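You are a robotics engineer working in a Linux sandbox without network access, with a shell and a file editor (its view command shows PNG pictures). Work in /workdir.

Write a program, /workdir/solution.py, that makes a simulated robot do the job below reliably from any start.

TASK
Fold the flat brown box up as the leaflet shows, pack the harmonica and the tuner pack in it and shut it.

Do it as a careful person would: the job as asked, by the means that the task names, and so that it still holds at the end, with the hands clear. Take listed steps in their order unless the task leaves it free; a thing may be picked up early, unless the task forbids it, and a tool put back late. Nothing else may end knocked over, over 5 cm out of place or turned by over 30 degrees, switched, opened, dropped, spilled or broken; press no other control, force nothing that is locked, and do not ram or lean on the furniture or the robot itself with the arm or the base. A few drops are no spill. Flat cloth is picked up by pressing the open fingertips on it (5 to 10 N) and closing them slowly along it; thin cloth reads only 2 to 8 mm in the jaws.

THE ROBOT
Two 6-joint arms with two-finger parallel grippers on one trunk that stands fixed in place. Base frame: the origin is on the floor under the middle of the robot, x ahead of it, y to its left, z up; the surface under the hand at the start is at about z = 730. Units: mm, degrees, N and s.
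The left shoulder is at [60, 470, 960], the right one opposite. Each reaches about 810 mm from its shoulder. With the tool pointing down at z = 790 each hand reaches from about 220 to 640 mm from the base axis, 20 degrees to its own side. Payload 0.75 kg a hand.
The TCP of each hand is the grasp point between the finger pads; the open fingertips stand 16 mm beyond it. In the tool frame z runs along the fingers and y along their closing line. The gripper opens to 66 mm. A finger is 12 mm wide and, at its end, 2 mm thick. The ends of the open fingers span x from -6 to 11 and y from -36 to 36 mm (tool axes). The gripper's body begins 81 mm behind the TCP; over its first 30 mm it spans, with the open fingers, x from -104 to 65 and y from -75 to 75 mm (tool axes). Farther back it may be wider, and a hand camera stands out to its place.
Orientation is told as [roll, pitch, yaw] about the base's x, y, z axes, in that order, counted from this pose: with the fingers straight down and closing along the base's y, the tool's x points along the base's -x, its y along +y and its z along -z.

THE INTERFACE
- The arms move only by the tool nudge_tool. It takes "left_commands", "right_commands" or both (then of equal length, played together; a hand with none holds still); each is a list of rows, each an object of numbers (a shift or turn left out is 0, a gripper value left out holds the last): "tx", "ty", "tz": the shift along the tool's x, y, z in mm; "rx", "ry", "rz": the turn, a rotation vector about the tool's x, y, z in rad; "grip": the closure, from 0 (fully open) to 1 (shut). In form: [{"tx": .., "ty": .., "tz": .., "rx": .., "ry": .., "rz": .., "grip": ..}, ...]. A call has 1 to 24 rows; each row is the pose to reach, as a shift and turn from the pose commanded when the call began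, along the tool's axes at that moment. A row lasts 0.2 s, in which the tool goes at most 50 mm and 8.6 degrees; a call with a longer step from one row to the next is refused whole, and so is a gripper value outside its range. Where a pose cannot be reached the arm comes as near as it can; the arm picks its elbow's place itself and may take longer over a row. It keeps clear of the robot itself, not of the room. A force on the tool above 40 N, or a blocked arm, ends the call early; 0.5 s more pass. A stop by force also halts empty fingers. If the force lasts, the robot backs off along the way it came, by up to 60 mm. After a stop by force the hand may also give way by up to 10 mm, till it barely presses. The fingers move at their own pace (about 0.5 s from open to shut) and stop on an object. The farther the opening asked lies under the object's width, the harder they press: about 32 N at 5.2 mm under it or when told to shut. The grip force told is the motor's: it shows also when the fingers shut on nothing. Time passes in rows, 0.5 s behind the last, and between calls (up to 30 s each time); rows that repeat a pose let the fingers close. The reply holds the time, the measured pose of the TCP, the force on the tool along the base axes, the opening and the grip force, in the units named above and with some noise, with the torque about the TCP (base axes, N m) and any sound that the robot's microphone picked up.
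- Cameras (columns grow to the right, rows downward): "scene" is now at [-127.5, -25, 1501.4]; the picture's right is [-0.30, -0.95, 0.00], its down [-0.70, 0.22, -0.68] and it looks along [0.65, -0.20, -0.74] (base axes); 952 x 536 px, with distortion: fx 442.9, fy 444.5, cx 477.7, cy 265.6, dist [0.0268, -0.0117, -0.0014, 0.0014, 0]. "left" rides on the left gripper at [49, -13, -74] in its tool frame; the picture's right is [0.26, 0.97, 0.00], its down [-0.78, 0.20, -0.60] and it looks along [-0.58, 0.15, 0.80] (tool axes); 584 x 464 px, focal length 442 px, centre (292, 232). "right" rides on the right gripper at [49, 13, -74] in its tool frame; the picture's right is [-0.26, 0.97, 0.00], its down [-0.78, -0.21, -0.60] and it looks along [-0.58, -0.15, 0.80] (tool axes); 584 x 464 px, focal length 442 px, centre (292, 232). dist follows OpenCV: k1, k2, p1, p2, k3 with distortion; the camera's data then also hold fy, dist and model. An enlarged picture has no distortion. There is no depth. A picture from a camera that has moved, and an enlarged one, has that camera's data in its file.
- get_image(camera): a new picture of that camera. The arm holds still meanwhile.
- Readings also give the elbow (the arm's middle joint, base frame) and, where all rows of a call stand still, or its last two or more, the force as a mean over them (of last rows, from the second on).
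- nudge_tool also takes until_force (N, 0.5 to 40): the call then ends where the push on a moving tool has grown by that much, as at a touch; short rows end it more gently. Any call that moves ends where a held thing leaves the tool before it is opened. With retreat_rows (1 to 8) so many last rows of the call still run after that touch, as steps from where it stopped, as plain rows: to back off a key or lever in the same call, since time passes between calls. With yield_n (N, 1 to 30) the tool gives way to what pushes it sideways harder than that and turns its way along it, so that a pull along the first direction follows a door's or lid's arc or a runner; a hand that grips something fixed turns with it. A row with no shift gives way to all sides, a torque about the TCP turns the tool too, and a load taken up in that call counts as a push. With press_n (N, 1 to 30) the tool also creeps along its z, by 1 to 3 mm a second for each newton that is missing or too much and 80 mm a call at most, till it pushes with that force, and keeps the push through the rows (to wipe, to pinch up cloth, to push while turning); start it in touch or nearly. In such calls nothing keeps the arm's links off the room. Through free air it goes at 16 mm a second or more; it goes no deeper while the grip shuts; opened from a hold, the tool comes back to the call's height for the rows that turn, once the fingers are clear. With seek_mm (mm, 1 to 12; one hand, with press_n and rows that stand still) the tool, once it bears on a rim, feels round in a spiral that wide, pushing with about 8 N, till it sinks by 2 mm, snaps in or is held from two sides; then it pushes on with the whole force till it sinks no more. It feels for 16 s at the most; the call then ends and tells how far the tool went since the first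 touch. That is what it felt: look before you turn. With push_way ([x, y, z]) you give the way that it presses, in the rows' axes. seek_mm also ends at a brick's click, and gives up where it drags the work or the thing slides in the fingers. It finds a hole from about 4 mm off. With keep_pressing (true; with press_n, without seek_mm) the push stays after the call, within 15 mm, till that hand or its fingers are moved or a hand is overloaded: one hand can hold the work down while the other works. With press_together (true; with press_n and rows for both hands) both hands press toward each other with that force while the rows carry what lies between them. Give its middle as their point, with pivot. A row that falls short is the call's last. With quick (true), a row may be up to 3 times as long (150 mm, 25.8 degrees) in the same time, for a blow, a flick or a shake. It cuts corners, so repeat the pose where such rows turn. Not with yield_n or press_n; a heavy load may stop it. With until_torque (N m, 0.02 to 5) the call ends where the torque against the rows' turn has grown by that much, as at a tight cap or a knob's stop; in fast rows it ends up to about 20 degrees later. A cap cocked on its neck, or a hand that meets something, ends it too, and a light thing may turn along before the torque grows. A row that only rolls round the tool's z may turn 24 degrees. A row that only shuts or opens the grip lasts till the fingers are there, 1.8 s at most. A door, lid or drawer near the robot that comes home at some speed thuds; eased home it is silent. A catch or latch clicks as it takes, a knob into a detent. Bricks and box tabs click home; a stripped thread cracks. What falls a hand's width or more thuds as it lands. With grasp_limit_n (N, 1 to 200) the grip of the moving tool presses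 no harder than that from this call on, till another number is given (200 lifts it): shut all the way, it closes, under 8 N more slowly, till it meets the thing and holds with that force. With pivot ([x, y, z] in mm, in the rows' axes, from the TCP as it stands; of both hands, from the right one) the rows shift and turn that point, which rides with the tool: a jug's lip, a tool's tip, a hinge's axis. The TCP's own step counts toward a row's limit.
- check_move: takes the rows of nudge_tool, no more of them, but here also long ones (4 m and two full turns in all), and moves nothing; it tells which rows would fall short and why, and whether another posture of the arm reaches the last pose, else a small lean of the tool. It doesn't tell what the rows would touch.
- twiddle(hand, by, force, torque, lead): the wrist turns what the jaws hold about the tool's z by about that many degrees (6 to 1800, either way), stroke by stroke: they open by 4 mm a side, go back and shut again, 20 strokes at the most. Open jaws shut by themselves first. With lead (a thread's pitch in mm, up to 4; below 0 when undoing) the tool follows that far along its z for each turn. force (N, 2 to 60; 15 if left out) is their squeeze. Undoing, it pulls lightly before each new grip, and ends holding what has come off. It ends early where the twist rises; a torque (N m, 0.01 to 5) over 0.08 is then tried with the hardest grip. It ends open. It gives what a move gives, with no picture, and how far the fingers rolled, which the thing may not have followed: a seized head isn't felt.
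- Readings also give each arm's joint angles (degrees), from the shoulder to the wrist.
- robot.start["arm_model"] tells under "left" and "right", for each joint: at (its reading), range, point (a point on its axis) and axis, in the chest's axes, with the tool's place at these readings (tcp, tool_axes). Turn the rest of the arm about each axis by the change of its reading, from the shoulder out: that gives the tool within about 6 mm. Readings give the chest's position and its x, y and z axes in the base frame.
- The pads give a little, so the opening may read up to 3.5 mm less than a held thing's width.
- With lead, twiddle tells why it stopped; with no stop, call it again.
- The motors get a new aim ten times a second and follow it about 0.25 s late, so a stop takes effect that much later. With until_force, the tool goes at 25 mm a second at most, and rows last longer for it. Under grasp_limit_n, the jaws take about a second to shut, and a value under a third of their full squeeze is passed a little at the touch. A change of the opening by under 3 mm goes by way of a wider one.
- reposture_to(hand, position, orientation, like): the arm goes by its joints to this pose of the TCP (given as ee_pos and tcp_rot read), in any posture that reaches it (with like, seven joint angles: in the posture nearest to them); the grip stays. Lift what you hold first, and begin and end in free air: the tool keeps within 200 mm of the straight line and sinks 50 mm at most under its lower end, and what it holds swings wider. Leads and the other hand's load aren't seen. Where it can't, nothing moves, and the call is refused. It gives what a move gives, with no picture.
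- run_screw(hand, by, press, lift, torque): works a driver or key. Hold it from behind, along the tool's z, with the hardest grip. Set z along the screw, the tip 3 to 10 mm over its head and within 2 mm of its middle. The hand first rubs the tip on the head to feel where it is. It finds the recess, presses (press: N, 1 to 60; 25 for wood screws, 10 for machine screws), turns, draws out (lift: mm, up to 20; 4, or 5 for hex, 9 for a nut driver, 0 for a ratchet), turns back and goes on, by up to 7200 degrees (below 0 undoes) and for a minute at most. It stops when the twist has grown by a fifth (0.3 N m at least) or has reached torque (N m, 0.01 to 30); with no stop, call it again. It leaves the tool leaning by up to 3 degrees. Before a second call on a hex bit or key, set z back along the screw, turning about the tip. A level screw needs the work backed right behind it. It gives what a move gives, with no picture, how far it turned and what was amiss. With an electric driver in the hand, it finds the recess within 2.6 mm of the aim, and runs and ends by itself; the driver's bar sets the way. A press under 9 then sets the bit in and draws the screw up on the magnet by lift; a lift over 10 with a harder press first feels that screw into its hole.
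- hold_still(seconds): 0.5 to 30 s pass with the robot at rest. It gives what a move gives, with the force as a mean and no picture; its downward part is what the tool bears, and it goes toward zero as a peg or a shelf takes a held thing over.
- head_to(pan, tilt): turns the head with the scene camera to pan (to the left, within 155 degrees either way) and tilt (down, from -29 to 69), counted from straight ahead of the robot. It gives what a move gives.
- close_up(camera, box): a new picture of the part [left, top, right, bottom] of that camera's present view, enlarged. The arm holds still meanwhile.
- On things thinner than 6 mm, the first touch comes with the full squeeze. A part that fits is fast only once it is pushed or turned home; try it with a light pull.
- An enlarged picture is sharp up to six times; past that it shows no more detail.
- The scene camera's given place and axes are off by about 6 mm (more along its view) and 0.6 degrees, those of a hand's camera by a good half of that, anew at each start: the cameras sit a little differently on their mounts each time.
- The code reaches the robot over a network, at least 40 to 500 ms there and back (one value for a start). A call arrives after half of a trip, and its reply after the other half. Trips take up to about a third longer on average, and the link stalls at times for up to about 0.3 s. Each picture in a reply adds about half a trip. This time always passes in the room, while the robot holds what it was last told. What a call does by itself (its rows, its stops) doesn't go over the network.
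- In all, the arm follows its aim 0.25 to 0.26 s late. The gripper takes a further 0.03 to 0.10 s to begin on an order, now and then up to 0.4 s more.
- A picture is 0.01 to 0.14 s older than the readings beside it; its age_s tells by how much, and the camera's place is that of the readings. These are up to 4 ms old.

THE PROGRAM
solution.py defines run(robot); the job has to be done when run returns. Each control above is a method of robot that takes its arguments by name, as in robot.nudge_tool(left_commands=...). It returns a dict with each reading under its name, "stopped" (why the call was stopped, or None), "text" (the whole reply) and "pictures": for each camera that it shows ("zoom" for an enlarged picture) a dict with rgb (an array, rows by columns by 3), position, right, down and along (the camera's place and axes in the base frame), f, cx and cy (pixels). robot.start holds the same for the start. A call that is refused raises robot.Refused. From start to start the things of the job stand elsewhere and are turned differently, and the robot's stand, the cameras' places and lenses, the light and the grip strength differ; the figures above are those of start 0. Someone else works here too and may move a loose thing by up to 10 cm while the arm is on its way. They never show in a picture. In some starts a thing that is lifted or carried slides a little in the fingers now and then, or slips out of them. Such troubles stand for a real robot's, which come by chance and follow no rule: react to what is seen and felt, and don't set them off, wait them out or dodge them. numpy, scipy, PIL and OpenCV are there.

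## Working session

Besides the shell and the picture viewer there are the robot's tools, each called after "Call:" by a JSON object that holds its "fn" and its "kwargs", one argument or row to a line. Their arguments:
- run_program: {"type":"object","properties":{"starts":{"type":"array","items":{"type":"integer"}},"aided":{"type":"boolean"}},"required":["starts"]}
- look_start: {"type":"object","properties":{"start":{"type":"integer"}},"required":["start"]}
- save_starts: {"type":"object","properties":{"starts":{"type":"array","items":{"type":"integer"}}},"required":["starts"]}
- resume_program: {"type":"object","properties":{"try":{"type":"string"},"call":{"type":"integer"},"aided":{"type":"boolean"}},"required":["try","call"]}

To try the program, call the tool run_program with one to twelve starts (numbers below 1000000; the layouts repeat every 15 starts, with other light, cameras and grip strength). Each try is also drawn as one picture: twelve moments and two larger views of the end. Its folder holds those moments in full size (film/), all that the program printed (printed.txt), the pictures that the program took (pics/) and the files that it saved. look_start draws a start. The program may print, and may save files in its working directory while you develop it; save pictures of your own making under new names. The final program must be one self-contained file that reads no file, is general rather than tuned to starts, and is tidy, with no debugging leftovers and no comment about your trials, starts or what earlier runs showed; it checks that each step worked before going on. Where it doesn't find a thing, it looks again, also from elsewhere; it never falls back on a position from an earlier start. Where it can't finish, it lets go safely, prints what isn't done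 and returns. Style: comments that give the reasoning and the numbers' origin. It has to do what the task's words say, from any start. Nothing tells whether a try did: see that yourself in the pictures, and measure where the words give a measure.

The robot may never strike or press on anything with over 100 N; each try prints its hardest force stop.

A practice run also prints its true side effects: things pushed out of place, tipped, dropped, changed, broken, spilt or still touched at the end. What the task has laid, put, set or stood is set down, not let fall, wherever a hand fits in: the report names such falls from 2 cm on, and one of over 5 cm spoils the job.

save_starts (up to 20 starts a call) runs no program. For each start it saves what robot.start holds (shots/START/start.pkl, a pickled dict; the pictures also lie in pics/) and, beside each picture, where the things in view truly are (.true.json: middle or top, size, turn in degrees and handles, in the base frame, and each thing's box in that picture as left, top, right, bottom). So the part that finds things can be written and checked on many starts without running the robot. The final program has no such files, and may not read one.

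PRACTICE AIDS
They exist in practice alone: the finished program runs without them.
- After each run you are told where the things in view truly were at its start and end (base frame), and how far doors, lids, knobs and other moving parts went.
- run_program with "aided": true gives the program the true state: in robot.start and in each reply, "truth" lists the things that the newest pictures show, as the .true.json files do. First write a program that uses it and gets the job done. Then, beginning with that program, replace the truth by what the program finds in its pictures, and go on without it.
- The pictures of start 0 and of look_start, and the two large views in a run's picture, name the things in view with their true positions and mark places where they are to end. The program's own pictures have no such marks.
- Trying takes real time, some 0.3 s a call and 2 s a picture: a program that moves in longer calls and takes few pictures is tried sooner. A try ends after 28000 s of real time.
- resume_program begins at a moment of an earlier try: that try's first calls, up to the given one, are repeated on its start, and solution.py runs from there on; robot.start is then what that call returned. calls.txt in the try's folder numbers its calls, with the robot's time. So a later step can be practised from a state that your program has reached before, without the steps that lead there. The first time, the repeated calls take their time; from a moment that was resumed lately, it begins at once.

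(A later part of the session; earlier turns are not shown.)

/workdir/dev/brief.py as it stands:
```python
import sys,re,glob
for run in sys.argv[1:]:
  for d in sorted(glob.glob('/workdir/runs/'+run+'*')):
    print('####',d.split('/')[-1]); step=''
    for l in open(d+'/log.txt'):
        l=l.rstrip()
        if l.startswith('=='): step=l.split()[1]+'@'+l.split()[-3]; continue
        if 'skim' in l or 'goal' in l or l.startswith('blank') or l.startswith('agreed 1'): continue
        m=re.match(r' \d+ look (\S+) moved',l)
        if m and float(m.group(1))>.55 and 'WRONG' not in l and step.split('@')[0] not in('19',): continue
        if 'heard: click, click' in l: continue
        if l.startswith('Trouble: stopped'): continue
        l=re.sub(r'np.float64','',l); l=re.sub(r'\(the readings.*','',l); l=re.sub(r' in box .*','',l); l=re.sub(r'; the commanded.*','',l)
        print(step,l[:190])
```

Call:
{"fn": "run_program", "kwargs": {
  "starts": [30,31,32,33,34,35],
  "aided": true
}}

```text
start 30: the program ran to its end; ended at 828 s after 402 calls; force stops 0; side effects: none; picture: runs/065_start30/film.png
truly, at the start (base frame, mm): flat brown box middle [451.0, -34.0, 739.0], turned -180.0 degrees; harmonica middle [517.0, 221.0, 748.0], turned 159.0 degrees; flat brown box inside top [451.0, -36.0, 741.0], turned -180.0 degrees; tuner pack middle [549.0, -430.0, 749.0], turned 180.0 degrees; flat brown box lid flap middle [453.0, -344.0, 739.0], turned to 0.0 degrees (shut 90.0, open 0.0); flat brown box lid middle [452.0, -245.0, 739.0], turned to 0.0 degrees (shut 90.0, open 0.0); flat brown box right lid wing middle [350.0, -249.0, 739.0], turned to 0.0 degrees (shut 90.0, open 0.0); flat brown box left lid wing middle [555.0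, -248.0, 739.0], turned to 0.0 degrees (shut 90.0, open 0.0); flat brown box back wall middle [452.0, -142.0, 739.0], turned to -0.0 degrees (shut 90.0, open 0.0); flat brown box right back ear middle [339.0, -142.0, 739.0], turned to 0.0 degrees (shut 90.0, open 0.0); flat brown box right front ear middle [338.0, 73.0, 739.0], turned to -0.0 degrees (shut 90.0, open 0.0); black work board middle [452.0, -112.0, 734.0], turned -90.0 degrees; flat brown box left back ear middle [565.0, -141.0, 739.0], turned to 0.0 degrees (shut 90.0, open 0.0); flat brown box right side middle [338.0, -34.0, 739.0], turned to -0.0 degrees (shut 90.0, open 0.0); flat brown box front wall middle [451.0, 74.0, 739.0], turned to -0.0 degrees (shut 90.0, open 0.0); flat brown box wall top middle [451.0, 104.0, 739.0], turned to -0.0 degrees (shut 90.0, open 0.0)
truly, at the end (base frame, mm): flat brown box middle [388.0, -19.0, 739.0], turned -179.0 degrees; harmonica middle [421.0, -18.0, 751.0], turned 90.0 degrees; flat brown box wall top middle [387.0, 59.0, 793.0], turned to 83.6 degrees (shut 90.0, open 0.0); flat brown box front wall middle [387.0, 63.0, 766.0], turned to 89.5 degrees (shut 90.0, open 0.0); flat brown box inner wall middle [387.0, 56.0, 767.0], turned to 95.6 degrees (shut 90.0, open 0.0); flat brown box lid flap middle [387.0, 51.0, 765.0], turned to 85.5 degrees (shut 90.0, open 0.0); flat brown box right front ear middle [330.0, 59.0, 766.0], turned to 89.6 degrees (shut 90.0, open 0.0); flat brown box back wall middle [388.0, -102.0, 766.0], turned to 87.8 degrees (shut 90.0, open 0.0); flat brown box lid middle [388.0, -26.0, 790.0], turned to 94.3 degrees (shut 90.0, open 0.0); flat brown box right back ear middle [332.0, -98.0, 766.0], turned to 89.5 degrees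 (shut 90.0, open 0.0); flat brown box left lid wing middle [467.0, -23.0, 769.0], turned to 98.4 degrees (shut 90.0, open 0.0); flat brown box left side middle [474.0, -18.0, 766.0], turned to 91.1 degrees (shut 90.0, open 0.0); black work board middle [452.0, -111.0, 734.0], turned -90.0 degrees; flat brown box right lid wing middle [307.0, -25.0, 769.0], turned to 94.5 degrees (shut 90.0, open 0.0); flat brown box right side middle [301.0, -20.0, 766.0], turned to 90.9 degrees (shut 90.0, open 0.0); box leaflet middle [776.0, -129.0, 863.0], turned -88.0 degrees
truly, parts that move: flat brown box lid flap turns from 90 (shut) to 0 (open) degrees: 0 at the start, -13.6 to 128.4 on the way, 85.5 at the end; flat brown box lid turns from 90 (shut) to 0 (open) degrees: 0 at the start, -2.5 to 94.3 on the way, 94.3 at the end; flat brown box right lid wing turns from 90 (shut) to 0 (open) degrees: 0 at the start, 0 to 163.4 on the way, 94.5 at the end; flat brown box left lid wing turns from 90 (shut) to 0 (open) degrees: 0 at the start, 0 to 170.1 on the way, 98.4 at the end; flat brown box back wall turns from 90 (shut) to 0 (open) degrees: -0 at the start, -3.7 to 90.5 on the way, 87.8 at the end; flat brown box right back ear turns from 90 (shut) to 0 (open) degrees: 0 at the start, -28.3 to 157.6 on the way, 89.5 at the end; flat brown box right front ear turns from 90 (shut) to 0 (open) degrees: -0 at the start, -28.3 to 158.2 on the way, 89.6 at the end; flat brown box left back ear turns from 90 (shut) to 0 (open) degrees: 0 at the start, -47.1 to 159.5 on the way, 89.5 at the end

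start 31: the program ran to its end; ended at 493 s after 214 calls; force stops 0; side effects: none; picture: runs/065_start31/film.png
truly, at the start (base frame, mm): flat brown box middle [475.0, -1.0, 739.0], turned 179.0 degrees; harmonica middle [468.0, 290.0, 748.0], turned -136.0 degrees; flat brown box inside top [475.0, -3.0, 741.0], turned 179.0 degrees; tuner pack middle [394.0, -478.0, 749.0], turned 5.0 degrees; flat brown box right front ear middle [364.0, 108.0, 739.0], turned to -0.0 degrees (shut 90.0, open 0.0); flat brown box right side middle [362.0, 1.0, 739.0], turned to -0.0 degrees (shut 90.0, open 0.0); flat brown box right lid wing middle [369.0, -214.0, 739.0], turned to 0.0 degrees (shut 90.0, open 0.0); flat brown box front wall middle [477.0, 107.0, 739.0], turned to -0.0 degrees (shut 90.0, open 0.0); flat brown box wall top middle [477.0, 137.0, 739.0], turned to -0.0 degrees (shut 90.0, open 0.0); flat brown box inner wall middle [478.0, 167.0, 739.0], turned to -0.0 degrees (shut 90.0, open 0.0); flat brown box right back ear middle [360.0, -107.0, 739.0], turned to 0.0 degrees (shut 90.0, open 0.0); flat brown box lid middle [472.0, -212.0, 739.0], turned to 0.0 degrees (shut 90.0, open 0.0); flat brown box lid flap middle [470.0, -311.0, 739.0], turned to 0.0 degrees (shut 90.0, open 0.0); flat brown box back wall middle [473.0, -109.0, 739.0], turned to -0.0 degrees (shut 90.0, open 0.0); black work board middle [474.0, -79.0, 734.0], turned -91.0 degrees; flat brown box left front ear middle [590.0, 105.0, 739.0], turned to -0.0 degrees (shut 90.0, open 0.0)
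truly, at the end (base frame, mm): flat brown box middle [400.0, 9.0, 739.0], turned -179.0 degrees; harmonica middle [434.0, 7.0, 751.0], turned 91.0 degrees; flat brown box wall top middle [398.0, 87.0, 793.0], turned to 83.2 degrees (shut 90.0, open 0.0); flat brown box front wall middle [398.0, 91.0, 766.0], turned to 89.5 degrees (shut 90.0, open 0.0); flat brown box inner wall middle [398.0, 84.0, 767.0], turned to 96.0 degrees (shut 90.0, open 0.0); flat brown box lid flap middle [398.0, 79.0, 764.0], turned to 85.3 degrees (shut 90.0, open 0.0); flat brown box back wall middle [402.0, -74.0, 766.0], turned to 87.8 degrees (shut 90.0, open 0.0); flat brown box right front ear middle [341.0, 86.0, 765.0], turned to 89.6 degrees (shut 90.0, open 0.0); flat brown box lid middle [400.0, 2.0, 789.0], turned to 94.5 degrees (shut 90.0, open 0.0); flat brown box right back ear middle [345.0, -71.0, 765.0], turned to 89.5 degrees (shut 90.0, open 0.0); flat brown box left lid wing middle [479.0, 6.0, 769.0], turned to 97.4 degrees (shut 90.0, open 0.0); flat brown box left side middle [486.0, 11.0, 766.0], turned to 91.2 degrees (shut 90.0, open 0.0); black work board middle [474.0, -78.0, 734.0], turned -91.0 degrees; flat brown box right lid wing middle [319.0, 2.0, 769.0], turned to 94.6 degrees (shut 90.0, open 0.0); flat brown box right side middle [314.0, 7.0, 766.0], turned to 91.2 degrees (shut 90.0, open 0.0); box leaflet middle [805.0, -77.0, 863.0], turned -90.0 degrees
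truly, parts that move: flat brown box right front ear turns from 90 (shut) to 0 (open) degrees: -0 at the start, -24.5 to 159.1 on the way, 89.6 at the end; flat brown box right side turns from 90 (shut) to 0 (open) degrees: -0 at the start, -0 to 145 on the way, 91.2 at the end; flat brown box right lid wing turns from 90 (shut) to 0 (open) degrees: 0 at the start, 0 to 163.4 on the way, 94.6 at the end; flat brown box front wall turns from 90 (shut) to 0 (open) degrees: -0 at the start, -0 to 90.5 on the way, 89.5 at the end; flat brown box wall top turns from 90 (shut) to 0 (open) degrees: -0 at the start, -0 to 97.5 on the way, 83.2 at the end; flat brown box inner wall turns from 90 (shut) to 0 (open) degrees: -0 at the start, -0 to 100.9 on the way, 96 at the end; flat brown box right back ear turns from 90 (shut) to 0 (open) degrees: 0 at the start, -24.5 to 161.2 on the way, 89.5 at the end; flat brown box lid turns from 90 (shut) to 0 (open) degrees: 0 at the start, -2.8 to 94.6 on the way, 94.5 at the end

start 32: the program ran to its end; ended at 522 s after 246 calls; force stops 0; side effects: none; picture: runs/065_start32/film.png
truly, at the start (base frame, mm): flat brown box middle [373.0, 66.0, 739.0], turned 180.0 degrees; harmonica middle [333.0, 319.0, 748.0], turned 131.0 degrees; flat brown box inside top [373.0, 64.0, 741.0], turned 180.0 degrees; tuner pack middle [411.0, -335.0, 749.0], turned -72.0 degrees; flat brown box back wall middle [373.0, -43.0, 739.0], turned to -0.0 degrees (shut 90.0, open 0.0); flat brown box lid middle [372.0, -146.0, 739.0], turned to 0.0 degrees (shut 90.0, open 0.0); flat brown box right back ear middle [260.0, -42.0, 739.0], turned to 0.0 degrees (shut 90.0, open 0.0); flat brown box right lid wing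 middle [270.0, -149.0, 739.0], turned to 0.0 degrees (shut 90.0, open 0.0); black work board middle [373.0, -12.0, 734.0], turned -90.0 degrees; flat brown box left lid wing middle [475.0, -149.0, 739.0], turned to 0.0 degrees (shut 90.0, open 0.0); flat brown box left back ear middle [486.0, -42.0, 739.0], turned to 0.0 degrees (shut 90.0, open 0.0); flat brown box lid flap middle [372.0, -244.0, 739.0], turned to 0.0 degrees (shut 90.0, open 0.0); flat brown box wall top middle [373.0, 204.0, 739.0], turned to -0.0 degrees (shut 90.0, open 0.0); flat brown box front wall middle [373.0, 174.0, 739.0], turned to -0.0 degrees (shut 90.0, open 0.0); flat brown box inner wall middle [374.0, 233.0, 739.0], turned to -0.0 degrees (shut 90.0, open 0.0); flat brown box right side middle [260.0, 66.0, 739.0], turned to -0.0 degrees (shut 90.0, open 0.0)
truly, at the end (base frame, mm): flat brown box middle [381.0, 85.0, 739.0], turned -180.0 degrees; harmonica middle [415.0, 87.0, 751.0], turned 90.0 degrees; flat brown box wall top middle [381.0, 163.0, 793.0], turned to 83.4 degrees (shut 90.0, open 0.0); flat brown box front wall middle [381.0, 166.0, 766.0], turned to 89.5 degrees (shut 90.0, open 0.0); flat brown box inner wall middle [381.0, 159.0, 767.0], turned to 95.8 degrees (shut 90.0, open 0.0); flat brown box lid flap middle [381.0, 155.0, 765.0], turned to 85.4 degrees (shut 90.0, open 0.0); flat brown box right front ear middle [324.0, 163.0, 765.0], turned to 89.6 degrees (shut 90.0, open 0.0); flat brown box back wall middle [381.0, 2.0, 766.0], turned to 87.8 degrees (shut 90.0, open 0.0); flat brown box left back ear middle [438.0, 6.0, 765.0], turned to 89.5 degrees (shut 90.0, open 0.0); flat brown box lid middle [381.0, 78.0, 790.0], turned to 94.4 degrees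 (shut 90.0, open 0.0); flat brown box right back ear middle [325.0, 6.0, 765.0], turned to 89.5 degrees (shut 90.0, open 0.0); flat brown box left lid wing middle [461.0, 80.0, 769.0], turned to 96.8 degrees (shut 90.0, open 0.0); black work board middle [373.0, -11.0, 734.0], turned -90.0 degrees; flat brown box left side middle [467.0, 85.0, 766.0], turned to 91.2 degrees (shut 90.0, open 0.0); flat brown box right lid wing middle [300.0, 80.0, 769.0], turned to 93.5 degrees (shut 90.0, open 0.0); flat brown box right side middle [295.0, 85.0, 766.0], turned to 91.2 degrees (shut 90.0, open 0.0)
truly, parts that move: flat brown box back wall turns from 90 (shut) to 0 (open) degrees: -0 at the start, -2.9 to 90.5 on the way, 87.8 at the end; flat brown box lid turns from 90 (shut) to 0 (open) degrees: 0 at the start, -3.9 to 94.5 on the way, 94.4 at the end; flat brown box right back ear turns from 90 (shut) to 0 (open) degrees: 0 at the start, -47.8 to 162.1 on the way, 89.5 at the end; flat brown box right lid wing turns from 90 (shut) to 0 (open) degrees: 0 at the start, 0 to 162.9 on the way, 93.5 at the end; flat brown box left lid wing turns from 90 (shut) to 0 (open) degrees: 0 at the start, 0 to 168.7 on the way, 96.8 at the end; flat brown box left back ear turns from 90 (shut) to 0 (open) degrees: 0 at the start, -21.5 to 161.4 on the way, 89.5 at the end; flat brown box lid flap turns from 90 (shut) to 0 (open) degrees: 0 at the start, -5 to 125.2 on the way, 85.4 at the end; flat brown box wall top turns from 90 (shut) to 0 (open) degrees: -0 at the start, -0 to 97.8 on the way, 83.4 at the end

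start 33: the program ran to its end; ended at 536 s after 261 calls; force stops 0; side effects: none; picture: runs/065_start33/film.png
truly, at the start (base frame, mm): flat brown box middle [456.0, 15.0, 739.0], turned -179.0 degrees; harmonica middle [407.0, 301.0, 748.0], turned 162.0 degrees; flat brown box inside top [456.0, 13.0, 741.0], turned -179.0 degrees; tuner pack middle [517.0, -376.0, 749.0], turned -168.0 degrees; flat brown box right front ear middle [342.0, 121.0, 739.0], turned to -0.0 degrees (shut 90.0, open 0.0); flat brown box right side middle [343.0, 13.0, 739.0], turned to -0.0 degrees (shut 90.0, open 0.0); flat brown box right back ear middle [345.0, -94.0, 739.0], turned to 0.0 degrees (shut 90.0, open 0.0); flat brown box front wall middle [455.0, 123.0, 739.0], turned to -0.0 degrees (shut 90.0, open 0.0); flat brown box wall top middle [454.0, 153.0, 739.0], turned to -0.0 degrees (shut 90.0, open 0.0); flat brown box inner wall middle [454.0, 182.0, 739.0], turned to -0.0 degrees (shut 90.0, open 0.0); flat brown box right lid wing middle [356.0, -201.0, 739.0], turned to 0.0 degrees (shut 90.0, open 0.0); flat brown box back wall middle [458.0, -94.0, 739.0], turned to -0.0 degrees (shut 90.0, open 0.0); black work board middle [457.0, -63.0, 734.0], turned -89.0 degrees; flat brown box lid middle [459.0, -197.0, 739.0], turned to 0.0 degrees (shut 90.0, open 0.0); flat brown box left front ear middle [568.0, 123.0, 739.0], turned to -0.0 degrees (shut 90.0, open 0.0); flat brown box left side middle [569.0, 16.0, 739.0], turned to -0.0 degrees (shut 90.0, open 0.0)
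truly, at the end (base frame, mm): flat brown box middle [386.0, 29.0, 739.0], turned -178.0 degrees; harmonica middle [418.0, 31.0, 751.0], turned 92.0 degrees; flat brown box wall top middle [382.0, 108.0, 793.0], turned to 84.0 degrees (shut 90.0, open 0.0); flat brown box front wall middle [382.0, 111.0, 766.0], turned to 89.5 degrees (shut 90.0, open 0.0); flat brown box inner wall middle [382.0, 104.0, 767.0], turned to 95.2 degrees (shut 90.0, open 0.0); flat brown box lid flap middle [383.0, 99.0, 765.0], turned to 85.7 degrees (shut 90.0, open 0.0); flat brown box back wall middle [389.0, -53.0, 766.0], turned to 87.8 degrees (shut 90.0, open 0.0); flat brown box right front ear middle [326.0, 105.0, 765.0], turned to 89.6 degrees (shut 90.0, open 0.0); flat brown box lid middle [386.0, 22.0, 790.0], turned to 94.2 degrees (shut 90.0, open 0.0); flat brown box right back ear middle [332.0, -52.0, 765.0], turned to 89.5 degrees (shut 90.0, open 0.0); flat brown box left lid wing middle [465.0, 28.0, 769.0], turned to 96.2 degrees (shut 90.0, open 0.0); flat brown box left side middle [472.0, 33.0, 766.0], turned to 90.5 degrees (shut 90.0, open 0.0); black work board middle [457.0, -63.0, 734.0], turned -89.0 degrees; flat brown box right lid wing middle [304.0, 21.0, 769.0], turned to 91.5 degrees (shut 90.0, open 0.0); flat brown box right side middle [300.0, 26.0, 766.0], turned to 91.2 degrees (shut 90.0, open 0.0); box leaflet middle [776.0, -82.0, 863.0], turned -87.0 degrees
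truly, parts that move: flat brown box right front ear turns from 90 (shut) to 0 (open) degrees: -0 at the start, -14.7 to 159.4 on the way, 89.6 at the end; flat brown box right side turns from 90 (shut) to 0 (open) degrees: -0 at the start, -0 to 141.8 on the way, 91.2 at the end; flat brown box right back ear turns from 90 (shut) to 0 (open) degrees: 0 at the start, -14.7 to 161.3 on the way, 89.5 at the end; flat brown box front wall turns from 90 (shut) to 0 (open) degrees: -0 at the start, -0 to 90.7 on the way, 89.5 at the end; flat brown box wall top turns from 90 (shut) to 0 (open) degrees: -0 at the start, -0 to 97.8 on the way, 84 at the end; flat brown box inner wall turns from 90 (shut) to 0 (open) degrees: -0 at the start, -0 to 101.4 on the way, 95.2 at the end; flat brown box right lid wing turns from 90 (shut) to 0 (open) degrees: 0 at the start, 0 to 159.7 on the way, 91.5 at the end; flat brown box back wall turns from 90 (shut) to 0 (open) degrees: -0 at the start, -4 to 90.5 on the way, 87.8 at the end

start 34: the program ran to its end; ended at 610 s after 365 calls; force stops 0; side effects: none; picture: runs/065_start34/film.png
truly, at the start (base frame, mm): flat brown box middle [430.0, 57.0, 739.0], turned 179.0 degrees; harmonica middle [332.0, 355.0, 748.0], turned 129.0 degrees; flat brown box inside top [430.0, 55.0, 741.0], turned 179.0 degrees; tuner pack middle [339.0, -334.0, 749.0], turned 82.0 degrees; flat brown box right front ear middle [319.0, 166.0, 739.0], turned to -0.0 degrees (shut 90.0, open 0.0); flat brown box right back ear middle [315.0, -49.0, 739.0], turned to 0.0 degrees (shut 90.0, open 0.0); flat brown box wall top middle [432.0, 195.0, 739.0], turned to -0.0 degrees (shut 90.0, open 0.0); flat brown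 box inner wall middle [433.0, 225.0, 739.0], turned to -0.0 degrees (shut 90.0, open 0.0); flat brown box front wall middle [432.0, 165.0, 739.0], turned to -0.0 degrees (shut 90.0, open 0.0); flat brown box right lid wing middle [324.0, -156.0, 739.0], turned to 0.0 degrees (shut 90.0, open 0.0); flat brown box right side middle [317.0, 59.0, 739.0], turned to -0.0 degrees (shut 90.0, open 0.0); flat brown box back wall middle [428.0, -51.0, 739.0], turned to -0.0 degrees (shut 90.0, open 0.0); flat brown box lid middle [426.0, -154.0, 739.0], turned to 0.0 degrees (shut 90.0, open 0.0); black work board middle [428.0, -21.0, 734.0], turned -91.0 degrees; flat brown box left front ear middle [545.0, 163.0, 739.0], turned to -0.0 degrees (shut 90.0, open 0.0); flat brown box lid flap middle [424.0, -253.0, 739.0], turned to 0.0 degrees (shut 90.0, open 0.0)
truly, at the end (base frame, mm): flat brown box middle [377.0, 60.0, 739.0], turned -178.0 degrees; harmonica middle [409.0, 61.0, 751.0], turned 92.0 degrees; flat brown box wall top middle [374.0, 138.0, 793.0], turned to 83.1 degrees (shut 90.0, open 0.0); flat brown box front wall middle [373.0, 141.0, 766.0], turned to 89.5 degrees (shut 90.0, open 0.0); flat brown box inner wall middle [374.0, 134.0, 767.0], turned to 96.1 degrees (shut 90.0, open 0.0); flat brown box lid flap middle [374.0, 130.0, 764.0], turned to 85.1 degrees (shut 90.0, open 0.0); flat brown box back wall middle [380.0, -23.0, 766.0], turned to 87.8 degrees (shut 90.0, open 0.0); flat brown box right front ear middle [317.0, 136.0, 766.0], turned to 89.6 degrees (shut 90.0, open 0.0); flat brown box lid middle [377.0, 53.0, 789.0], turned to 94.7 degrees (shut 90.0, open 0.0); flat brown box left back ear middle [436.0, -17.0, 765.0], turned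 to 89.5 degrees (shut 90.0, open 0.0); flat brown box right back ear middle [323.0, -21.0, 766.0], turned to 89.5 degrees (shut 90.0, open 0.0); flat brown box left lid wing middle [456.0, 58.0, 769.0], turned to 96.9 degrees (shut 90.0, open 0.0); flat brown box left side middle [462.0, 63.0, 766.0], turned to 91.2 degrees (shut 90.0, open 0.0); black work board middle [429.0, -20.0, 734.0], turned -91.0 degrees; flat brown box right lid wing middle [296.0, 52.0, 769.0], turned to 93.0 degrees (shut 90.0, open 0.0); flat brown box right side middle [291.0, 57.0, 766.0], turned to 91.0 degrees (shut 90.0, open 0.0)
truly, parts that move: flat brown box right front ear turns from 90 (shut) to 0 (open) degrees: -0 at the start, -25.8 to 159 on the way, 89.6 at the end; flat brown box right back ear turns from 90 (shut) to 0 (open) degrees: 0 at the start, -25.8 to 159.1 on the way, 89.5 at the end; flat brown box wall top turns from 90 (shut) to 0 (open) degrees: -0 at the start, -0 to 97.6 on the way, 83.1 at the end; flat brown box inner wall turns from 90 (shut) to 0 (open) degrees: -0 at the start, -0.1 to 100.7 on the way, 96.1 at the end; flat brown box front wall turns from 90 (shut) to 0 (open) degrees: -0 at the start, -0 to 90.5 on the way, 89.5 at the end; flat brown box right lid wing turns from 90 (shut) to 0 (open) degrees: 0 at the start, 0 to 161.8 on the way, 93 at the end; flat brown box right side turns from 90 (shut) to 0 (open) degrees: -0 at the start, -0 to 145.5 on the way, 91 at the end; flat brown box back wall turns from 90 (shut) to 0 (open) degrees: -0 at the start, -5.3 to 90.5 on the way, 87.8 at the end

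start 35: the program ran to its end; ended at 676 s after 271 calls; force stops 2, the hardest at 40 N; side effects: none; picture: runs/065_start35/film.png
truly, at the start (base frame, mm): flat brown box middle [336.0, -36.0, 739.0], turned -179.0 degrees; harmonica middle [275.0, 256.0, 748.0], turned 76.0 degrees; flat brown box inside top [336.0, -37.0, 741.0], turned -179.0 degrees; tuner pack middle [362.0, -480.0, 749.0], turned 94.0 degrees; flat brown box lid middle [341.0, -247.0, 739.0], turned to 0.0 degrees (shut 90.0, open 0.0); flat brown box back wall middle [339.0, -144.0, 739.0], turned to -0.0 degrees (shut 90.0, open 0.0); flat brown box left lid wing middle [444.0, -248.0, 739.0], turned to 0.0 degrees (shut 90.0, open 0.0); black work board middle [338.0, -113.0, 734.0], turned -89.0 degrees; flat brown box left back ear middle [452.0, -141.0, 739.0], turned to 0.0 degrees (shut 90.0, open 0.0); flat brown box right lid wing middle [239.0, -253.0, 739.0], turned to 0.0 degrees (shut 90.0, open 0.0); flat brown box lid flap middle [344.0, -345.0, 739.0], turned to 0.0 degrees (shut 90.0, open 0.0); flat brown box right back ear middle [226.0, -146.0, 739.0], turned to 0.0 degrees (shut 90.0, open 0.0); flat brown box right front ear middle [221.0, 69.0, 739.0], turned to -0.0 degrees (shut 90.0, open 0.0); flat brown box front wall middle [334.0, 73.0, 739.0], turned to -0.0 degrees (shut 90.0, open 0.0); flat brown box wall top middle [333.0, 102.0, 739.0], turned to -0.0 degrees (shut 90.0, open 0.0); flat brown box inner wall middle [332.0, 132.0, 739.0], turned to -0.0 degrees (shut 90.0, open 0.0)
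truly, at the end (base frame, mm): flat brown box middle [403.0, 2.0, 739.0], turned -178.0 degrees; harmonica middle [439.0, 10.0, 751.0], turned 93.0 degrees; flat brown box wall top middle [400.0, 81.0, 793.0], turned to 83.6 degrees (shut 90.0, open 0.0); flat brown box front wall middle [400.0, 84.0, 766.0], turned to 89.5 degrees (shut 90.0, open 0.0); flat brown box lid flap middle [401.0, 72.0, 769.0], turned to 87.0 degrees (shut 90.0, open 0.0); flat brown box inner wall middle [400.0, 77.0, 767.0], turned to 95.5 degrees (shut 90.0, open 0.0); flat brown box back wall middle [406.0, -81.0, 766.0], turned to 87.7 degrees (shut 90.0, open 0.0); flat brown box left back ear middle [462.0, -74.0, 766.0], turned to 89.5 degrees (shut 90.0, open 0.0); flat brown box lid middle [403.0, -5.0, 792.0], turned to 92.8 degrees (shut 90.0, open 0.0); flat brown box right back ear middle [349.0, -78.0, 766.0], turned to 89.5 degrees (shut 90.0, open 0.0); flat brown box left lid wing middle [483.0, 1.0, 772.0], turned to 96.8 degrees (shut 90.0, open 0.0); black work board middle [339.0, -113.0, 734.0], turned -89.0 degrees; flat brown box left side middle [489.0, 5.0, 766.0], turned to 90.6 degrees (shut 90.0, open 0.0); flat brown box right lid wing middle [323.0, -5.0, 771.0], turned to 95.7 degrees (shut 90.0, open 0.0); flat brown box right side middle [317.0, -1.0, 766.0], turned to 90.7 degrees (shut 90.0, open 0.0); box leaflet middle [679.0, -133.0, 863.0], turned -89.0 degrees
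truly, parts that move: flat brown box lid turns from 90 (shut) to 0 (open) degrees: 0 at the start, -4 to 94 on the way, 92.8 at the end; flat brown box back wall turns from 90 (shut) to 0 (open) degrees: -0 at the start, -3.6 to 90.8 on the way, 87.7 at the end; flat brown box left lid wing turns from 90 (shut) to 0 (open) degrees: 0 at the start, 0 to 168.1 on the way, 96.8 at the end; flat brown box left back ear turns from 90 (shut) to 0 (open) degrees: 0 at the start, -27.9 to 160.3 on the way, 89.5 at the end; flat brown box right lid wing turns from 90 (shut) to 0 (open) degrees: 0 at the start, 0 to 166.3 on the way, 95.7 at the end; flat brown box lid flap turns from 90 (shut) to 0 (open) degrees: 0 at the start, -4.2 to 126.3 on the way, 87 at the end; flat brown box right back ear turns from 90 (shut) to 0 (open) degrees: 0 at the start, -68.1 to 162.7 on the way, 89.5 at the end; flat brown box right front ear turns from 90 (shut) to 0 (open) degrees: -0 at the start, -68.2 to 161.6 on the way, 89.6 at the end
```

```bash
cd /workdir; python3 dev/brief.py 065 | cut -c1-200
```

```text
#### 065_start30
0@2 agreed 0.97
0@2 calibrated: gauge [-1.1  2.7  0.5] heights [1.2 1.9] board ((-0.0), (-0.0))
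1@20 short [ 0.3 10.7 22.8 47.5]
1@20 short [ 0.3 10.6 22.7 47.5]
1@20 short [ 3.9  9.  15.1 27.3]
1@20 FAILED
1@20 FAILED
1@20 short [-2.6  4.2 12.1 28.2]
1@20 short [-2.6  4.2 12.1 28.2]
1@20 short [-2.6  4.2 12.1 28.3]
1@20 FAILED
1@20 FAILED
1@20 short [2.1 2.3 2.6 3.2]
3@215  222 look 0.94 moved [-0.5  1. ] err [ 0.7 -0.8 -0. ] side+=90 | bear+ -25, fear+ -23, side+ 90 | WRONG bear+ -11/-25
4@222  228 look 0.94 moved [ 4.3 -0.1] err [-0.  -0.1  0.1] side-=87 | bear- -14, fear- -14, side- 88 | WRONG bear+ -11/-25
5@228  236 look 0.96 moved [-0.1 -0.1] err [-0.1 -0.1  0.1] fear-=88 | fear- 89 | WRONG bear+ -11/-25
6@236  244 look 0.95 moved [-0.2 -0. ] err [-0.3 -0.1  0.1] fear+=89 | fear+ 89 | WRONG bear+ -11/-25
7@244  251 look 0.95 moved [ 2.1 -2.2] err [-0.2 -0.4  0.1] front=11 | front 10, top 5, inner 4 | WRONG bear+ -11/-25
7@244  255 look 0.94 moved [ 0.1 -0.1] err [-0.2 -0.5  0. ] front=45 | front 46, top 10, inner 1 | WRONG bear+ -11/-25
8@255  272 look 0.71 moved [ 0.1 -0.2] err [-0.1 -0.7  0.1]  | front 90, top 81, inner 98 | WRONG bear+ -11/-25
17@336  339 item harmonica scene err None res [2.5 2.7 2.9]
17@336  340 item harmonica scene err None res []
17@336  341 item harmonica scene err None res [4.4 5.8 6.5]
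17@336  342 item harmonica scene err None res [5.3 9.1]
17@336  343 item harmonica scene err None res [2.6 2.9 3. ]
17@336 Trouble: the harmonica is not in sight
17@336   344 trouble: L[22 131 190] e[-1 1 0] F[3 -3 0] g66 R[17 -173 188] e[0 -2 -2] F[-1 -2 0] g66 | [ 0.1 -0.5 -0.2] 0
17@336 FAILED
17@336  348 item harmonica scene err None res [2.  2.1 2.3]
17@336  349 item harmonica scene err None res []
17@336  350 item harmonica scene err None res [5.9 6.4 6.6]
17@336  351 item harmonica scene err None res [ 5.3  9.1 11.3]
17@336  352 item harmonica scene err None res [1.8 1.9 2.2]
17@336 Trouble: the harmonica is not in sight
17@336   353 trouble: L[24 131 192] e[1 1 2] F[0 -1 -1] g66 R[17 -171 188] e[0 -1 -2] F[0 0 0] g66 | [-0.2 -0.3 -0.1] 0
17@336 FAILED
17@336  357 item harmonica scene err [-5.  -0.8 -0.4] res [0.9 0.9 1.1]
17@336  360 item harmonica left err [-1.4 -0.6 -0.3] res [0.3 0.4 0.5]
17@336  367 item harmonica scene err [ 1.  -1.   0.5] res [0.1 0.2 0.2]
18@367  369 item tuner pack scene err [ 3.   1.8 -0.5] res [0.3 0.4 0.5]
18@367  372 item tuner pack right err [ 4.   1.8 -0.3] res [0.3 0.4 0.5]
18@367  379 item tuner pack scene err [ 2.2 -1.5 -0. ] res [0.2 0.3 0.5]
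19@379  394 look 0.76 moved [ 0.7 -2. ] err [-0.4 -0.3 -0.4] lid=60 flap=51 | lid 59, back 90
19@379  402 look 0.81 moved [0.  0.5] err [-0.4 -0.8  0.2] back=88 lid=91 | flap 86, lid 94, back 88 | WRONG lid 91/94 bear- 81/90
19@379 The box is folded, packed and shut.
#### 065_start31
0@2 agreed 0.96
0@2 calibrated: gauge [ 2.5 -1.7  0. ] heights [1.2 1.3] board ((-0.2), (-0.0))
1@20 short [ 0.9  0.6  0.3 -0.4]
17@166  169 item harmonica scene err [-0.1 -3.2 -0. ] res [0.6 0.6 0.8]
17@166  172 item harmonica left err [-0.8 -2.8 -0.5] res [0.8 2.2 2.8]
17@166  180 item harmonica scene err [ 1.2 -0.5  0.1] res [0.1 0.1 0.4]
18@180  182 item tuner pack scene err [-0.2  0.9 -1. ] res [0.4 0.6 0.8]
18@180  185 item tuner pack right err [-0.2 -0.1 -0.6] res [0.4 0.6 0.7]
18@180  192 item tuner pack scene err [ 2.8 -0.4  0.3] res [0.3 0.5 0.9]
19@192  206 look 0.72 moved [ 0.8 -0.5] err [ 0.4 -0.5  0.3] lid=60 flap=49 | bear- 90, lid 59, back 90, bear+ 90
19@192  214 look 0.79 moved [-0.   0.4] err [ 0.3 -0.1 -0.1] back=88 lid=91 | lid 94, flap 85, back 88 | WRONG bear- 81/90 lid 91/94 bear+ 81/90
19@192 The box is folded, packed and shut.
#### 065_start32
0@2 agreed 0.95
0@2 calibrated: gauge [0.1 2.9 0.6] heights [2.3 1.4] board ((-0.5), (0.0))
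1@20 short [-3.   6.1 16.7 38.5]
1@20 short [3.5 3.6 3.7 4.1]
1@20 short [ 3.8  2.3  0.6 -3. ]
17@199  202 item harmonica scene err [-3.1 -1.6  0.6] res [0.4 0.7 0.9]
17@199  205 item harmonica left err [-4.3 -1.2  0.3] res [0.5 0.5 0.6]
17@199  212 item harmonica scene err [ 0.2  1.3 -0.1] res [0.2 0.3 0.6]
18@212  214 item tuner pack scene err [4.2 2.  0.6] res [1.1 1.3 1.7]
18@212  217 item tuner pack right err [ 4.   4.1 -0.3] res [0.6 0.7 1. ]
18@212  224 item tuner pack scene err [ 3.4  0.3 -0.4] res [1.4 3.7 4. ]
19@224  238 look 0.78 moved [0.3 2. ] err [ 0.6  0.2 -0.1] lid=58 flap=47 | back 90, lid 56
19@224  246 look 0.81 moved [-0.2 -0.2] err [0.4 0.1 0.1] back=88 lid=91 | back 88, lid 94, flap 85 | WRONG lid 91/94
19@224 The box is folded, packed and shut.
#### 065_start33
0@2 agreed 0.96
0@2 calibrated: gauge [-0.2 -5.8 -0.7] heights [1.8 3. ] board ((-0.1), (-0.0))
1@20 short [ 9.7  7.4  4.8 -0.6]
1@20 short [ 9.5  7.3  4.7 -0.6]
1@20 short [1.3 1.2 1.  0.7]
10@149 FAILED
10@149 FAILED
17@214  217 item harmonica scene err [ 2.7 -1.1 -0.2] res [0.2 0.6 0.8]
17@214  220 item harmonica left err [ 3.  -0.1  0.3] res [0.3 0.5 0.5]
17@214  227 item harmonica scene err [0.8 0.1 0.4] res [0.1 0.1 0.4]
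18@227  229 item tuner pack scene err [-4.9  0.4 -0.2] res [0.3 0.5 0.7]
18@227  232 item tuner pack right err [-5.1 -0.1  0.1] res [0.3 0.4 0.4]
18@227  239 item tuner pack scene err [ 3.   0.8 -0.2] res [0.3 0.5 0.7]
19@239  253 look 0.74 moved [ 0.3 -0.9] err [0.6 1.4 0.2] lid=57 flap=50 | back 90, lid 56, bear+ 90
19@239  261 look 0.78 moved [-0.5 -1. ] err [ 0.1  1.3 -0.1] back=88 lid=91 | back 88, lid 94, flap 86 | WRONG bear- 81/90 lid 91/94 bear+ 81/90
19@239 The box is folded, packed and shut.
#### 065_start34
0@2 calibrated: gauge [ 3.5 -7.3 -0.9] heights [1.  2.2] board ((-0.1), (0.0))
1@20 short [42.  40.2 38.1 33.7]
1@20 short [42.1 40.2 38.  33.5]
1@20 short [42.1 40.2 38.  33.5]
1@20 FAILED
1@20 FAILED
1@20 short [-4.3  0.8  6.7 18.8]
1@20 short [-4.2  0.8  6.7 18.8]
1@20 short [-0.3  2.7  6.1 13.2]
1@20 FAILED
1@20 FAILED
1@20 short [2.4 1.9 1.4 0.2]
17@316  319 item harmonica scene err [ 4.5 -0.7  0.2] res [0.3 0.5 0.8]
17@316  322 item harmonica left err [3.6 1.7 0.7] res [0.4 0.5 0.5]
17@316  329 item harmonica scene err [0.8 0.2 0.2] res [0.1 0.2 0.4]
18@329  331 item tuner pack scene err [-5.   2.8  0.3] res [0.6 0.7 0.9]
18@329  334 item tuner pack right err [-5.7  2.3  0.3] res [0.6 0.8 1. ]
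18@329  341 item tuner pack scene err [ 2.3  1.1 -0.6] res [0.4 0.6 1.2]
19@341  357 look 0.76 moved [0.3 0.4] err [ 0.5  0.9 -0. ] lid=59 flap=49 | bear- 90, back 90, lid 58
19@341  365 look 0.81 moved [-0.3  0.5] err [ 0.2  0.4 -0.2] back=88 lid=91 | back 88, lid 95, flap 85 | WRONG lid 91/95 bear+ 82/90
19@341 The box is folded, packed and shut.
#### 065_start35
0@2 agreed 0.95
0@2 calibrated: gauge [-2.3 -2.7  0.2] heights [1.4 0.5] board ((0.2), (0.0))
1@20 short [1.2 2.  3.  4.9]
17@165  168 item harmonica scene err [-1.9 -2.7  0.9] res [0.3 0.4 0.5]
17@165  171 item harmonica left err [ 2.4 -2.2 -0.5] res [0.7 3.  3.7]
17@165  178 item harmonica scene err [ 0.4 -0.7  0.6] res [0.2 0.2 0.3]
18@178  180 item tuner pack scene err [ 1.9  1.2 -0.3] res [0.6 0.9 1. ]
18@178  184 item tuner pack right err [ 1.5  1.4 -0.1] res [0.9 1.  1. ]
18@178 Trouble: the fingers missed the tuner pack
18@178   187 trouble: L[20 218 190] e[-3 -2 0] F[3 -1 -1] g66 R[-30 -454  3] e[1 2 -1] F[2 0 2] g0 | [-0.2 -0.3  0.1] 0
18@178 FAILED
18@178  192 item tuner pack scene err None res [26.5 26.9 27.3]
18@178  193 item tuner pack scene err None res [7.6]
18@178  194 item tuner pack scene err None res []
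18@178  195 item tuner pack scene err None res [26.4 26.9 27.2]
18@178  196 item tuner pack scene err [1.1 1.1 0.1] res [0.7 0.8 1. ]
18@178  200 item tuner pack right err [1.4 1.4 0.4] res [1.  1.2 1.3]
18@178  208 item tuner pack scene err [ 2.5 -0.2 -0.1] res [0.6 0.7 1.2]
19@208  223 look 0.73 moved [ 0.2 -0.3] err [0.  0.5 0.4] lid=64 flap=50 | lid 62, back 90
19@208  231 look 0.77 moved [-0.3 -0.2] err [-0.3  0.3  0.2] back=88 lid=11 | lid 94, back 88, flap 86 | WRONG lid 11/94 bear+ 81/90 bear- 81/90
19@208 FAILED
19@208  233 look 0.74 moved [-0.1  0.1] err [-0.4  0.4  0.2] back=88 lid=12 |  | WRONG lid 12/94 bear+ 80/90 bear- 81/90
19@208 FAILED
19@208  239 look 0.62 moved [4.1 2.1] err [-0.3 -0.4 -0.2] lid=70 flap=15 | lid 91, back 91, bear+ 94, bear- 94 | WRONG lid 70/91 bear+ 84/94 bear- 84/94
19@208 STOP 242 stopped in row 3 (right hand): the force on the tool passed its limit at 40 N 
19@208   243 trouble: L[-18 54 75] e[0 0 0] F[0 0 0] g0 R[3 -55 73] e[0 0 0] F[4 2 4] g58 | [-3.3 -4.4 -0.1] 0 bear+ 90, flap 89, bear- 90
19@208  245 look 0.75 moved [3.4 4.7] err [-0.   0.3  0.1] back=87 lid=52 | back 88 | WRONG lid 52/91 bear+ 80/90 flap 15/88 bear- 80/90
19@208 FAILED
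19@208  251 look 0.75 moved [3.1 2.4] err [-0.  -0.2  0.3] lid=47 flap=57 | lid 88, back 91, bear+ 93, flap 92, bear- 93 | WRONG lid 47/88 bear+ 84/93 flap 57/92 bear- 84/93
19@208 STOP 254 stopped in row 7 (right hand): the force on the tool passed its limit at 40 N 
19@208   255 trouble: L[-20 54 66] e[0 0 0] F[3 -2 -3] g0 R[1 -51 74] e[0 0 0] F[0 0 4] g61 | [-4.  -8.2 -0.2] 0 bear+ 90
19@208  257 look 0.73 moved [3.6 7.8] err [-0.6 -0.3  0.2] back=87 lid=52 | back 87, bear- 90 | WRONG lid 52/88 bear+ 81/90 flap 56/90 bear- 81/90
19@208 FAILED
19@208  263 look 0.78 moved [1.5 0.6] err [-0.2  0.3 -0.2] lid=50 flap=64 | lid 84, back 90, flap 94 | WRONG lid 50/84 flap 64/94 bear- 83/90
19@208 Trouble: the flap is caught on the front wall
19@208   267 trouble: L[-17 54 65] e[-6 -13  7] F[1 0 3] g0 R[-5 -59 42] e[-5 0 -6] F[-3 -2 2] g59 | [-1.2 -6.7 -0.2] 0 lid 90, back 88, flap 89
19@208  269 look 0.78 moved [0.6 6.6] err [-0.9  0.  -0.1] back=88 lid=53 | lid 93, flap 87 | WRONG lid 53/93 bear+ 81/90 flap 63/87 bear- 81/90
19@208 FAILED
19@208 Not done: shut the lid.
```

```bash
cd /workdir; cat dev/vw.py dev/s2.py; for r in 30 34 33; do echo $r; sed -n '/== 1 /,/short/p' runs/065_start$r/log.txt | cut -c1-70 | tail -n +4; done; sed -n '/== 10 /,/== 11 /p' runs/065_start33/log.txt | cut -c1-170
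```

```text
exec(open('/workdir/dev/env.py').read())
# vw.py run call ... : draws the outline at the true angles, or the item masks
ims=[];names=[]
for a in sys.argv[3:]:
    if '_' in a: L={l['n']:l for l in logs(a)}; continue
    l=L[int(a)]; v=l['view']; names.append(a)
    if l['kind']=='look':
        b=Box(*l['after'][0][:2],l['after'][1]); b.angles.update(l['after'][2]); b.angles.update({n:t['now'] for n,t in l['truth'].items() if 'now' in t})
        o=Outline(b,v); uv,al,nr=v.project(*o.pieces(b)); s=v.scale(b.p); f,ok=v.find(uv,al,nr,o.fluted,2*s,.8*s)
        ims.append(draw(v,uv,f,ok,o.fluted))
    else:
        rgb = cv2.GaussianBlur(v.rgb, (0, 0), 1); level = rgb.sum(2)
        red, green, blue = np.moveaxis(rgb / np.median(rgb[level < np.percentile(level, 35)], 0), 2, 0)
        m=(blue > 1.6) & (red < 1.25 * blue) if l['name']=='harmonica' else (red > 1.3) & (green < 0.7 * red) & (blue < 0.45 * red)
        im=v.rgb.astype(np.uint8).copy(); cv2.drawContours(im,cv2.findContours(m.astype(np.uint8),cv2.RETR_EXTERNAL,cv2.CHAIN_APPROX_SIMPLE)[0],-1,(0,255,0),1); ims.append(im)
mont(ims,int(sys.argv[1]),int(sys.argv[2]),names,.6)
exec(open('/workdir/dev/env.py').read())
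def test(l,before,scans,tag):
    b=Box(*l['before'][0][:2],l['before'][1]) if tag=='+' else Box(*l['after'][0][:2],l['after'][1])
    b.angles.update(before); t=truebox(l); sh=locate(l['view'],b,scans,l['locked'])
    e=np.r_[b.p[:2],b.yaw]-np.r_[t.p[:2],t.yaw]
    bad=['%s %.0f/%.0f'%(short(s[0]),b.angles[s[0]],t.angles[s[0]]) for s in scans if abs(b.angles[s[0]]-t.angles[s[0]])>(4 if s[0] in('back','lid') else 6)]
    if bad or np.abs(e).max()>2 or (sh<.55 and tag=='+'): print(tag,l['run'],l['n'],'step',l['step'],'%.2f'%sh,np.round(e,1),*bad,flush=True)
    return sh
S=[]
for run in sys.argv[2:]:
    L=[l for l in logs(run) if l['kind']=='look' and not (run=='044_start17' and 60<l['n']<170)]
    for a,l in zip([None]+L,L):
        if '+' in sys.argv[1]: S.append(test(l,l['before'][2],l['scans'],'+'))
        if '-' in sys.argv[1] and a and l['scans'] and a['step']!=l['step'] and 1<l['step']<17 and a['step']>1:
            ang=dict(a['after'][2]); ang.update({n:l['before'][2][n] for s in l['scans'] for n in family(s[0])}); test(a,ang,l['scans'],'-')
if S: print(np.percentile(S,[0,5,25,50]))
30
   skim [-65.   -0.9   1.3] [-65.   -0.9   1.3]
   skim [-57.    4.2  -5.1] [-62.5  -0.7  -0.2]
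   skim [-50.1   4.3  -1.7] [-59.9  -0.4  -0.9]
   skim [-44.7   3.7   0.7] [-57.3  -1.3   0.5]
   skim [-40.1   3.   -0.5] [-54.4  -1.1   0.5]
   skim [-35.2   3.2   0.2] [-51.7  -1.1   1.4]
   skim [-31.8   3.4   0.5] [-49.5  -0.6   0.5]
   skim [-27.2   3.1   0.1] [-47.1  -1.6   0.5]
   skim [-22.7   3.5  -0.2] [-45.2  -1.4   0.5]
   skim [-19.    4.5   0.2] [-42.4  -1.4   0.8]
   skim [-14.5   4.2   0.3] [-39.3  -1.3   1.1]
   skim [-10.6   3.7  -0.5] [-36.3  -1.1   0.5]
   skim [-6.5  4.4 -0.3] [-34.3  -0.8   0.7]
   skim [-2.5  3.4  0.2] [-30.9  -0.7   0.8]
   skim [-0.8  4.  -1.1] [-27.9  -0.3   0.5]
   skim [-0.3  3.8 -1.2] [-24.4  -0.3   0.5]
   skim [-0.2  3.9 -1.4] [-21.9  -1.3   0.8]
   skim [-0.1  3.9 -1.6] [-19.6  -1.2   1.2]
   skim [ 0.3  4.1 -1.6] [-16.8  -1.2   0.6]
   skim [ 0.4  4.1 -1.8] [-14.3  -1.    0.5]
   skim [ 0.4  4.2 -2. ] [-11.9  -1.    0.5]
   skim [ 0.4  4.2 -2.4] [-9.5 -0.6  1.2]
   skim [ 0.4  4.4 -2.6] [-8.1 -0.4  0.6]
   skim [ 0.4  4.4 -2.8] [-6.6 -0.3  0.5]
   skim [ 0.2  4.5 -2.8] [-4.3 -0.3  0.5]
   skim [ 0.2  4.5 -3. ] [-1.4 -0.5 -0. ]
 51 look 0.96 moved [16.4 -4.7] err [-0.2 -0.3 -0. ]  |  
short [ 0.3 10.7 22.8 47.5]
34
   skim [-65.1   2.1   1.3] [-65.    2.1   1.3]
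   skim [-61.8   6.5  -3.5] [-60.3  -1.4  -2.8]
   skim [-59.6   5.9  -1.8] [-56.  -1.  -1.]
   skim [-55.7   6.    0.7] [-51.2  -1.2  -0.2]
   skim [-51.9   6.7   0.6] [-46.8  -1.   -0.2]
   skim [-48.4   6.6   0.5] [-43.2  -1.2  -0.4]
   skim [-45.8   7.3   0.5] [-40.1  -0.8   0.5]
   skim [-43.2   6.8   0.9] [-37.1  -0.8   0.5]
   skim [-40.2   6.4   0.5] [-34.8  -1.1   0.5]
   skim [-37.1   5.9   1.5] [-32.7  -1.1   0.6]
   skim [-33.7   6.6   0.5] [-30.4  -2.5   0.7]
   skim [-31.4   6.3   0.5] [-27.8  -3.    0.6]
   skim [-28.8   5.5   1.3] [-25.   -2.1   0.5]
   skim [-25.4   6.2   0.6] [-21.3  -2.3   0.6]
   skim [-21.6   5.6  -0.8] [-18.   -2.7   0.5]
   skim [-18.6   5.5   1.1] [-14.   -3.2   0.4]
   skim [-15.2   6.    1.1] [-9.9 -2.3  0.1]
   skim [-12.    6.1   0.5] [-6.1 -2.8 -0.1]
   skim [-9.4  6.7  0.5] [-2.1 -3.   0.2]
   skim [-7.1  5.7  0.4] [ 0.2 -3.3 -0.5]
   skim [-4.   5.4  0.2] [ 0.3 -3.3 -0.6]
   skim [-1.3  5.8 -0. ] [ 0.4 -3.3 -0.7]
   skim [ 0.1  5.9 -0.2] [ 0.5 -3.3 -0.8]
 47 look 0.89 moved [39.1  2.2] err [ 0.1 -0.4  0.1]  |  
short [42.  40.2 38.1 33.7]
33
   skim [-65.1  -0.1   1.3] [-65.2  -0.1   1.3]
   skim [-60.2   4.7  -3.5] [-58.7  -0.9   0.1]
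   skim [-54.9   5.1  -1.5] [-51.4  -1.9   0.3]
   skim [-50.1   4.9  -0.1] [-44.3  -1.4  -0.7]
   skim [-45.8   4.    0.2] [-37.6  -0.8  -0.6]
   skim [-42.    3.7  -0. ] [-30.8  -0.7  -0.5]
   skim [-38.1   4.5  -0.4] [-24.3   0.1  -0.6]
   skim [-34.5   4.4  -0.6] [-17.7  -0.9  -0.6]
   skim [-31.6   4.6   0.5] [-12.3  -0.5  -0.2]
   skim [-27.4   4.9   0.3] [-6.8 -0.4 -0.1]
   skim [-23.2   5.1  -0.8] [-1.4 -0.9 -0.4]
   skim [-20.9   4.5   0.5] [ 0.3 -0.8 -0.4]
   skim [-17.6   4.3   1. ] [ 0.5 -1.  -0.4]
   skim [-13.2   4.4   0.8] [ 0.7 -1.1 -0.5]
   skim [-9.3  4.7 -0.3] [ 0.7 -1.2 -0.7]
   skim [-5.4  4.6 -0.5] [ 0.8 -1.2 -0.8]
   skim [-1.5  4.7 -0.4] [ 0.8 -1.2 -0.9]
   skim [-1.3  4.8 -0.4] [ 0.8 -1.2 -1.3]
   skim [-0.3  4.5 -0.3] [ 0.8 -1.2 -1.4]
 43 look 0.88 moved [5.9 6.8] err [-0.   0.7 -0. ]  |  
short [ 9.7  7.4  4.8 -0.6]
== 10 fold the near back ear in: call 149 t 279
 158 look 0.86 moved [ 6.3 12.6] err [ 0.7  0.4 -0. ] bear-=55 | side- 91, bear- 56 
FAILED
 160 look 0.75 moved [-0.8 -2.8] err [-0.3  0.7 -0. ] bear-=54 | inner 96 
FAILED
 172 look 0.87 moved [2.2 0.1] err [0.9 0.7 0.2] bear-=88 | bear- 90 
== 11 raise the back wall: call 172 t 333
```

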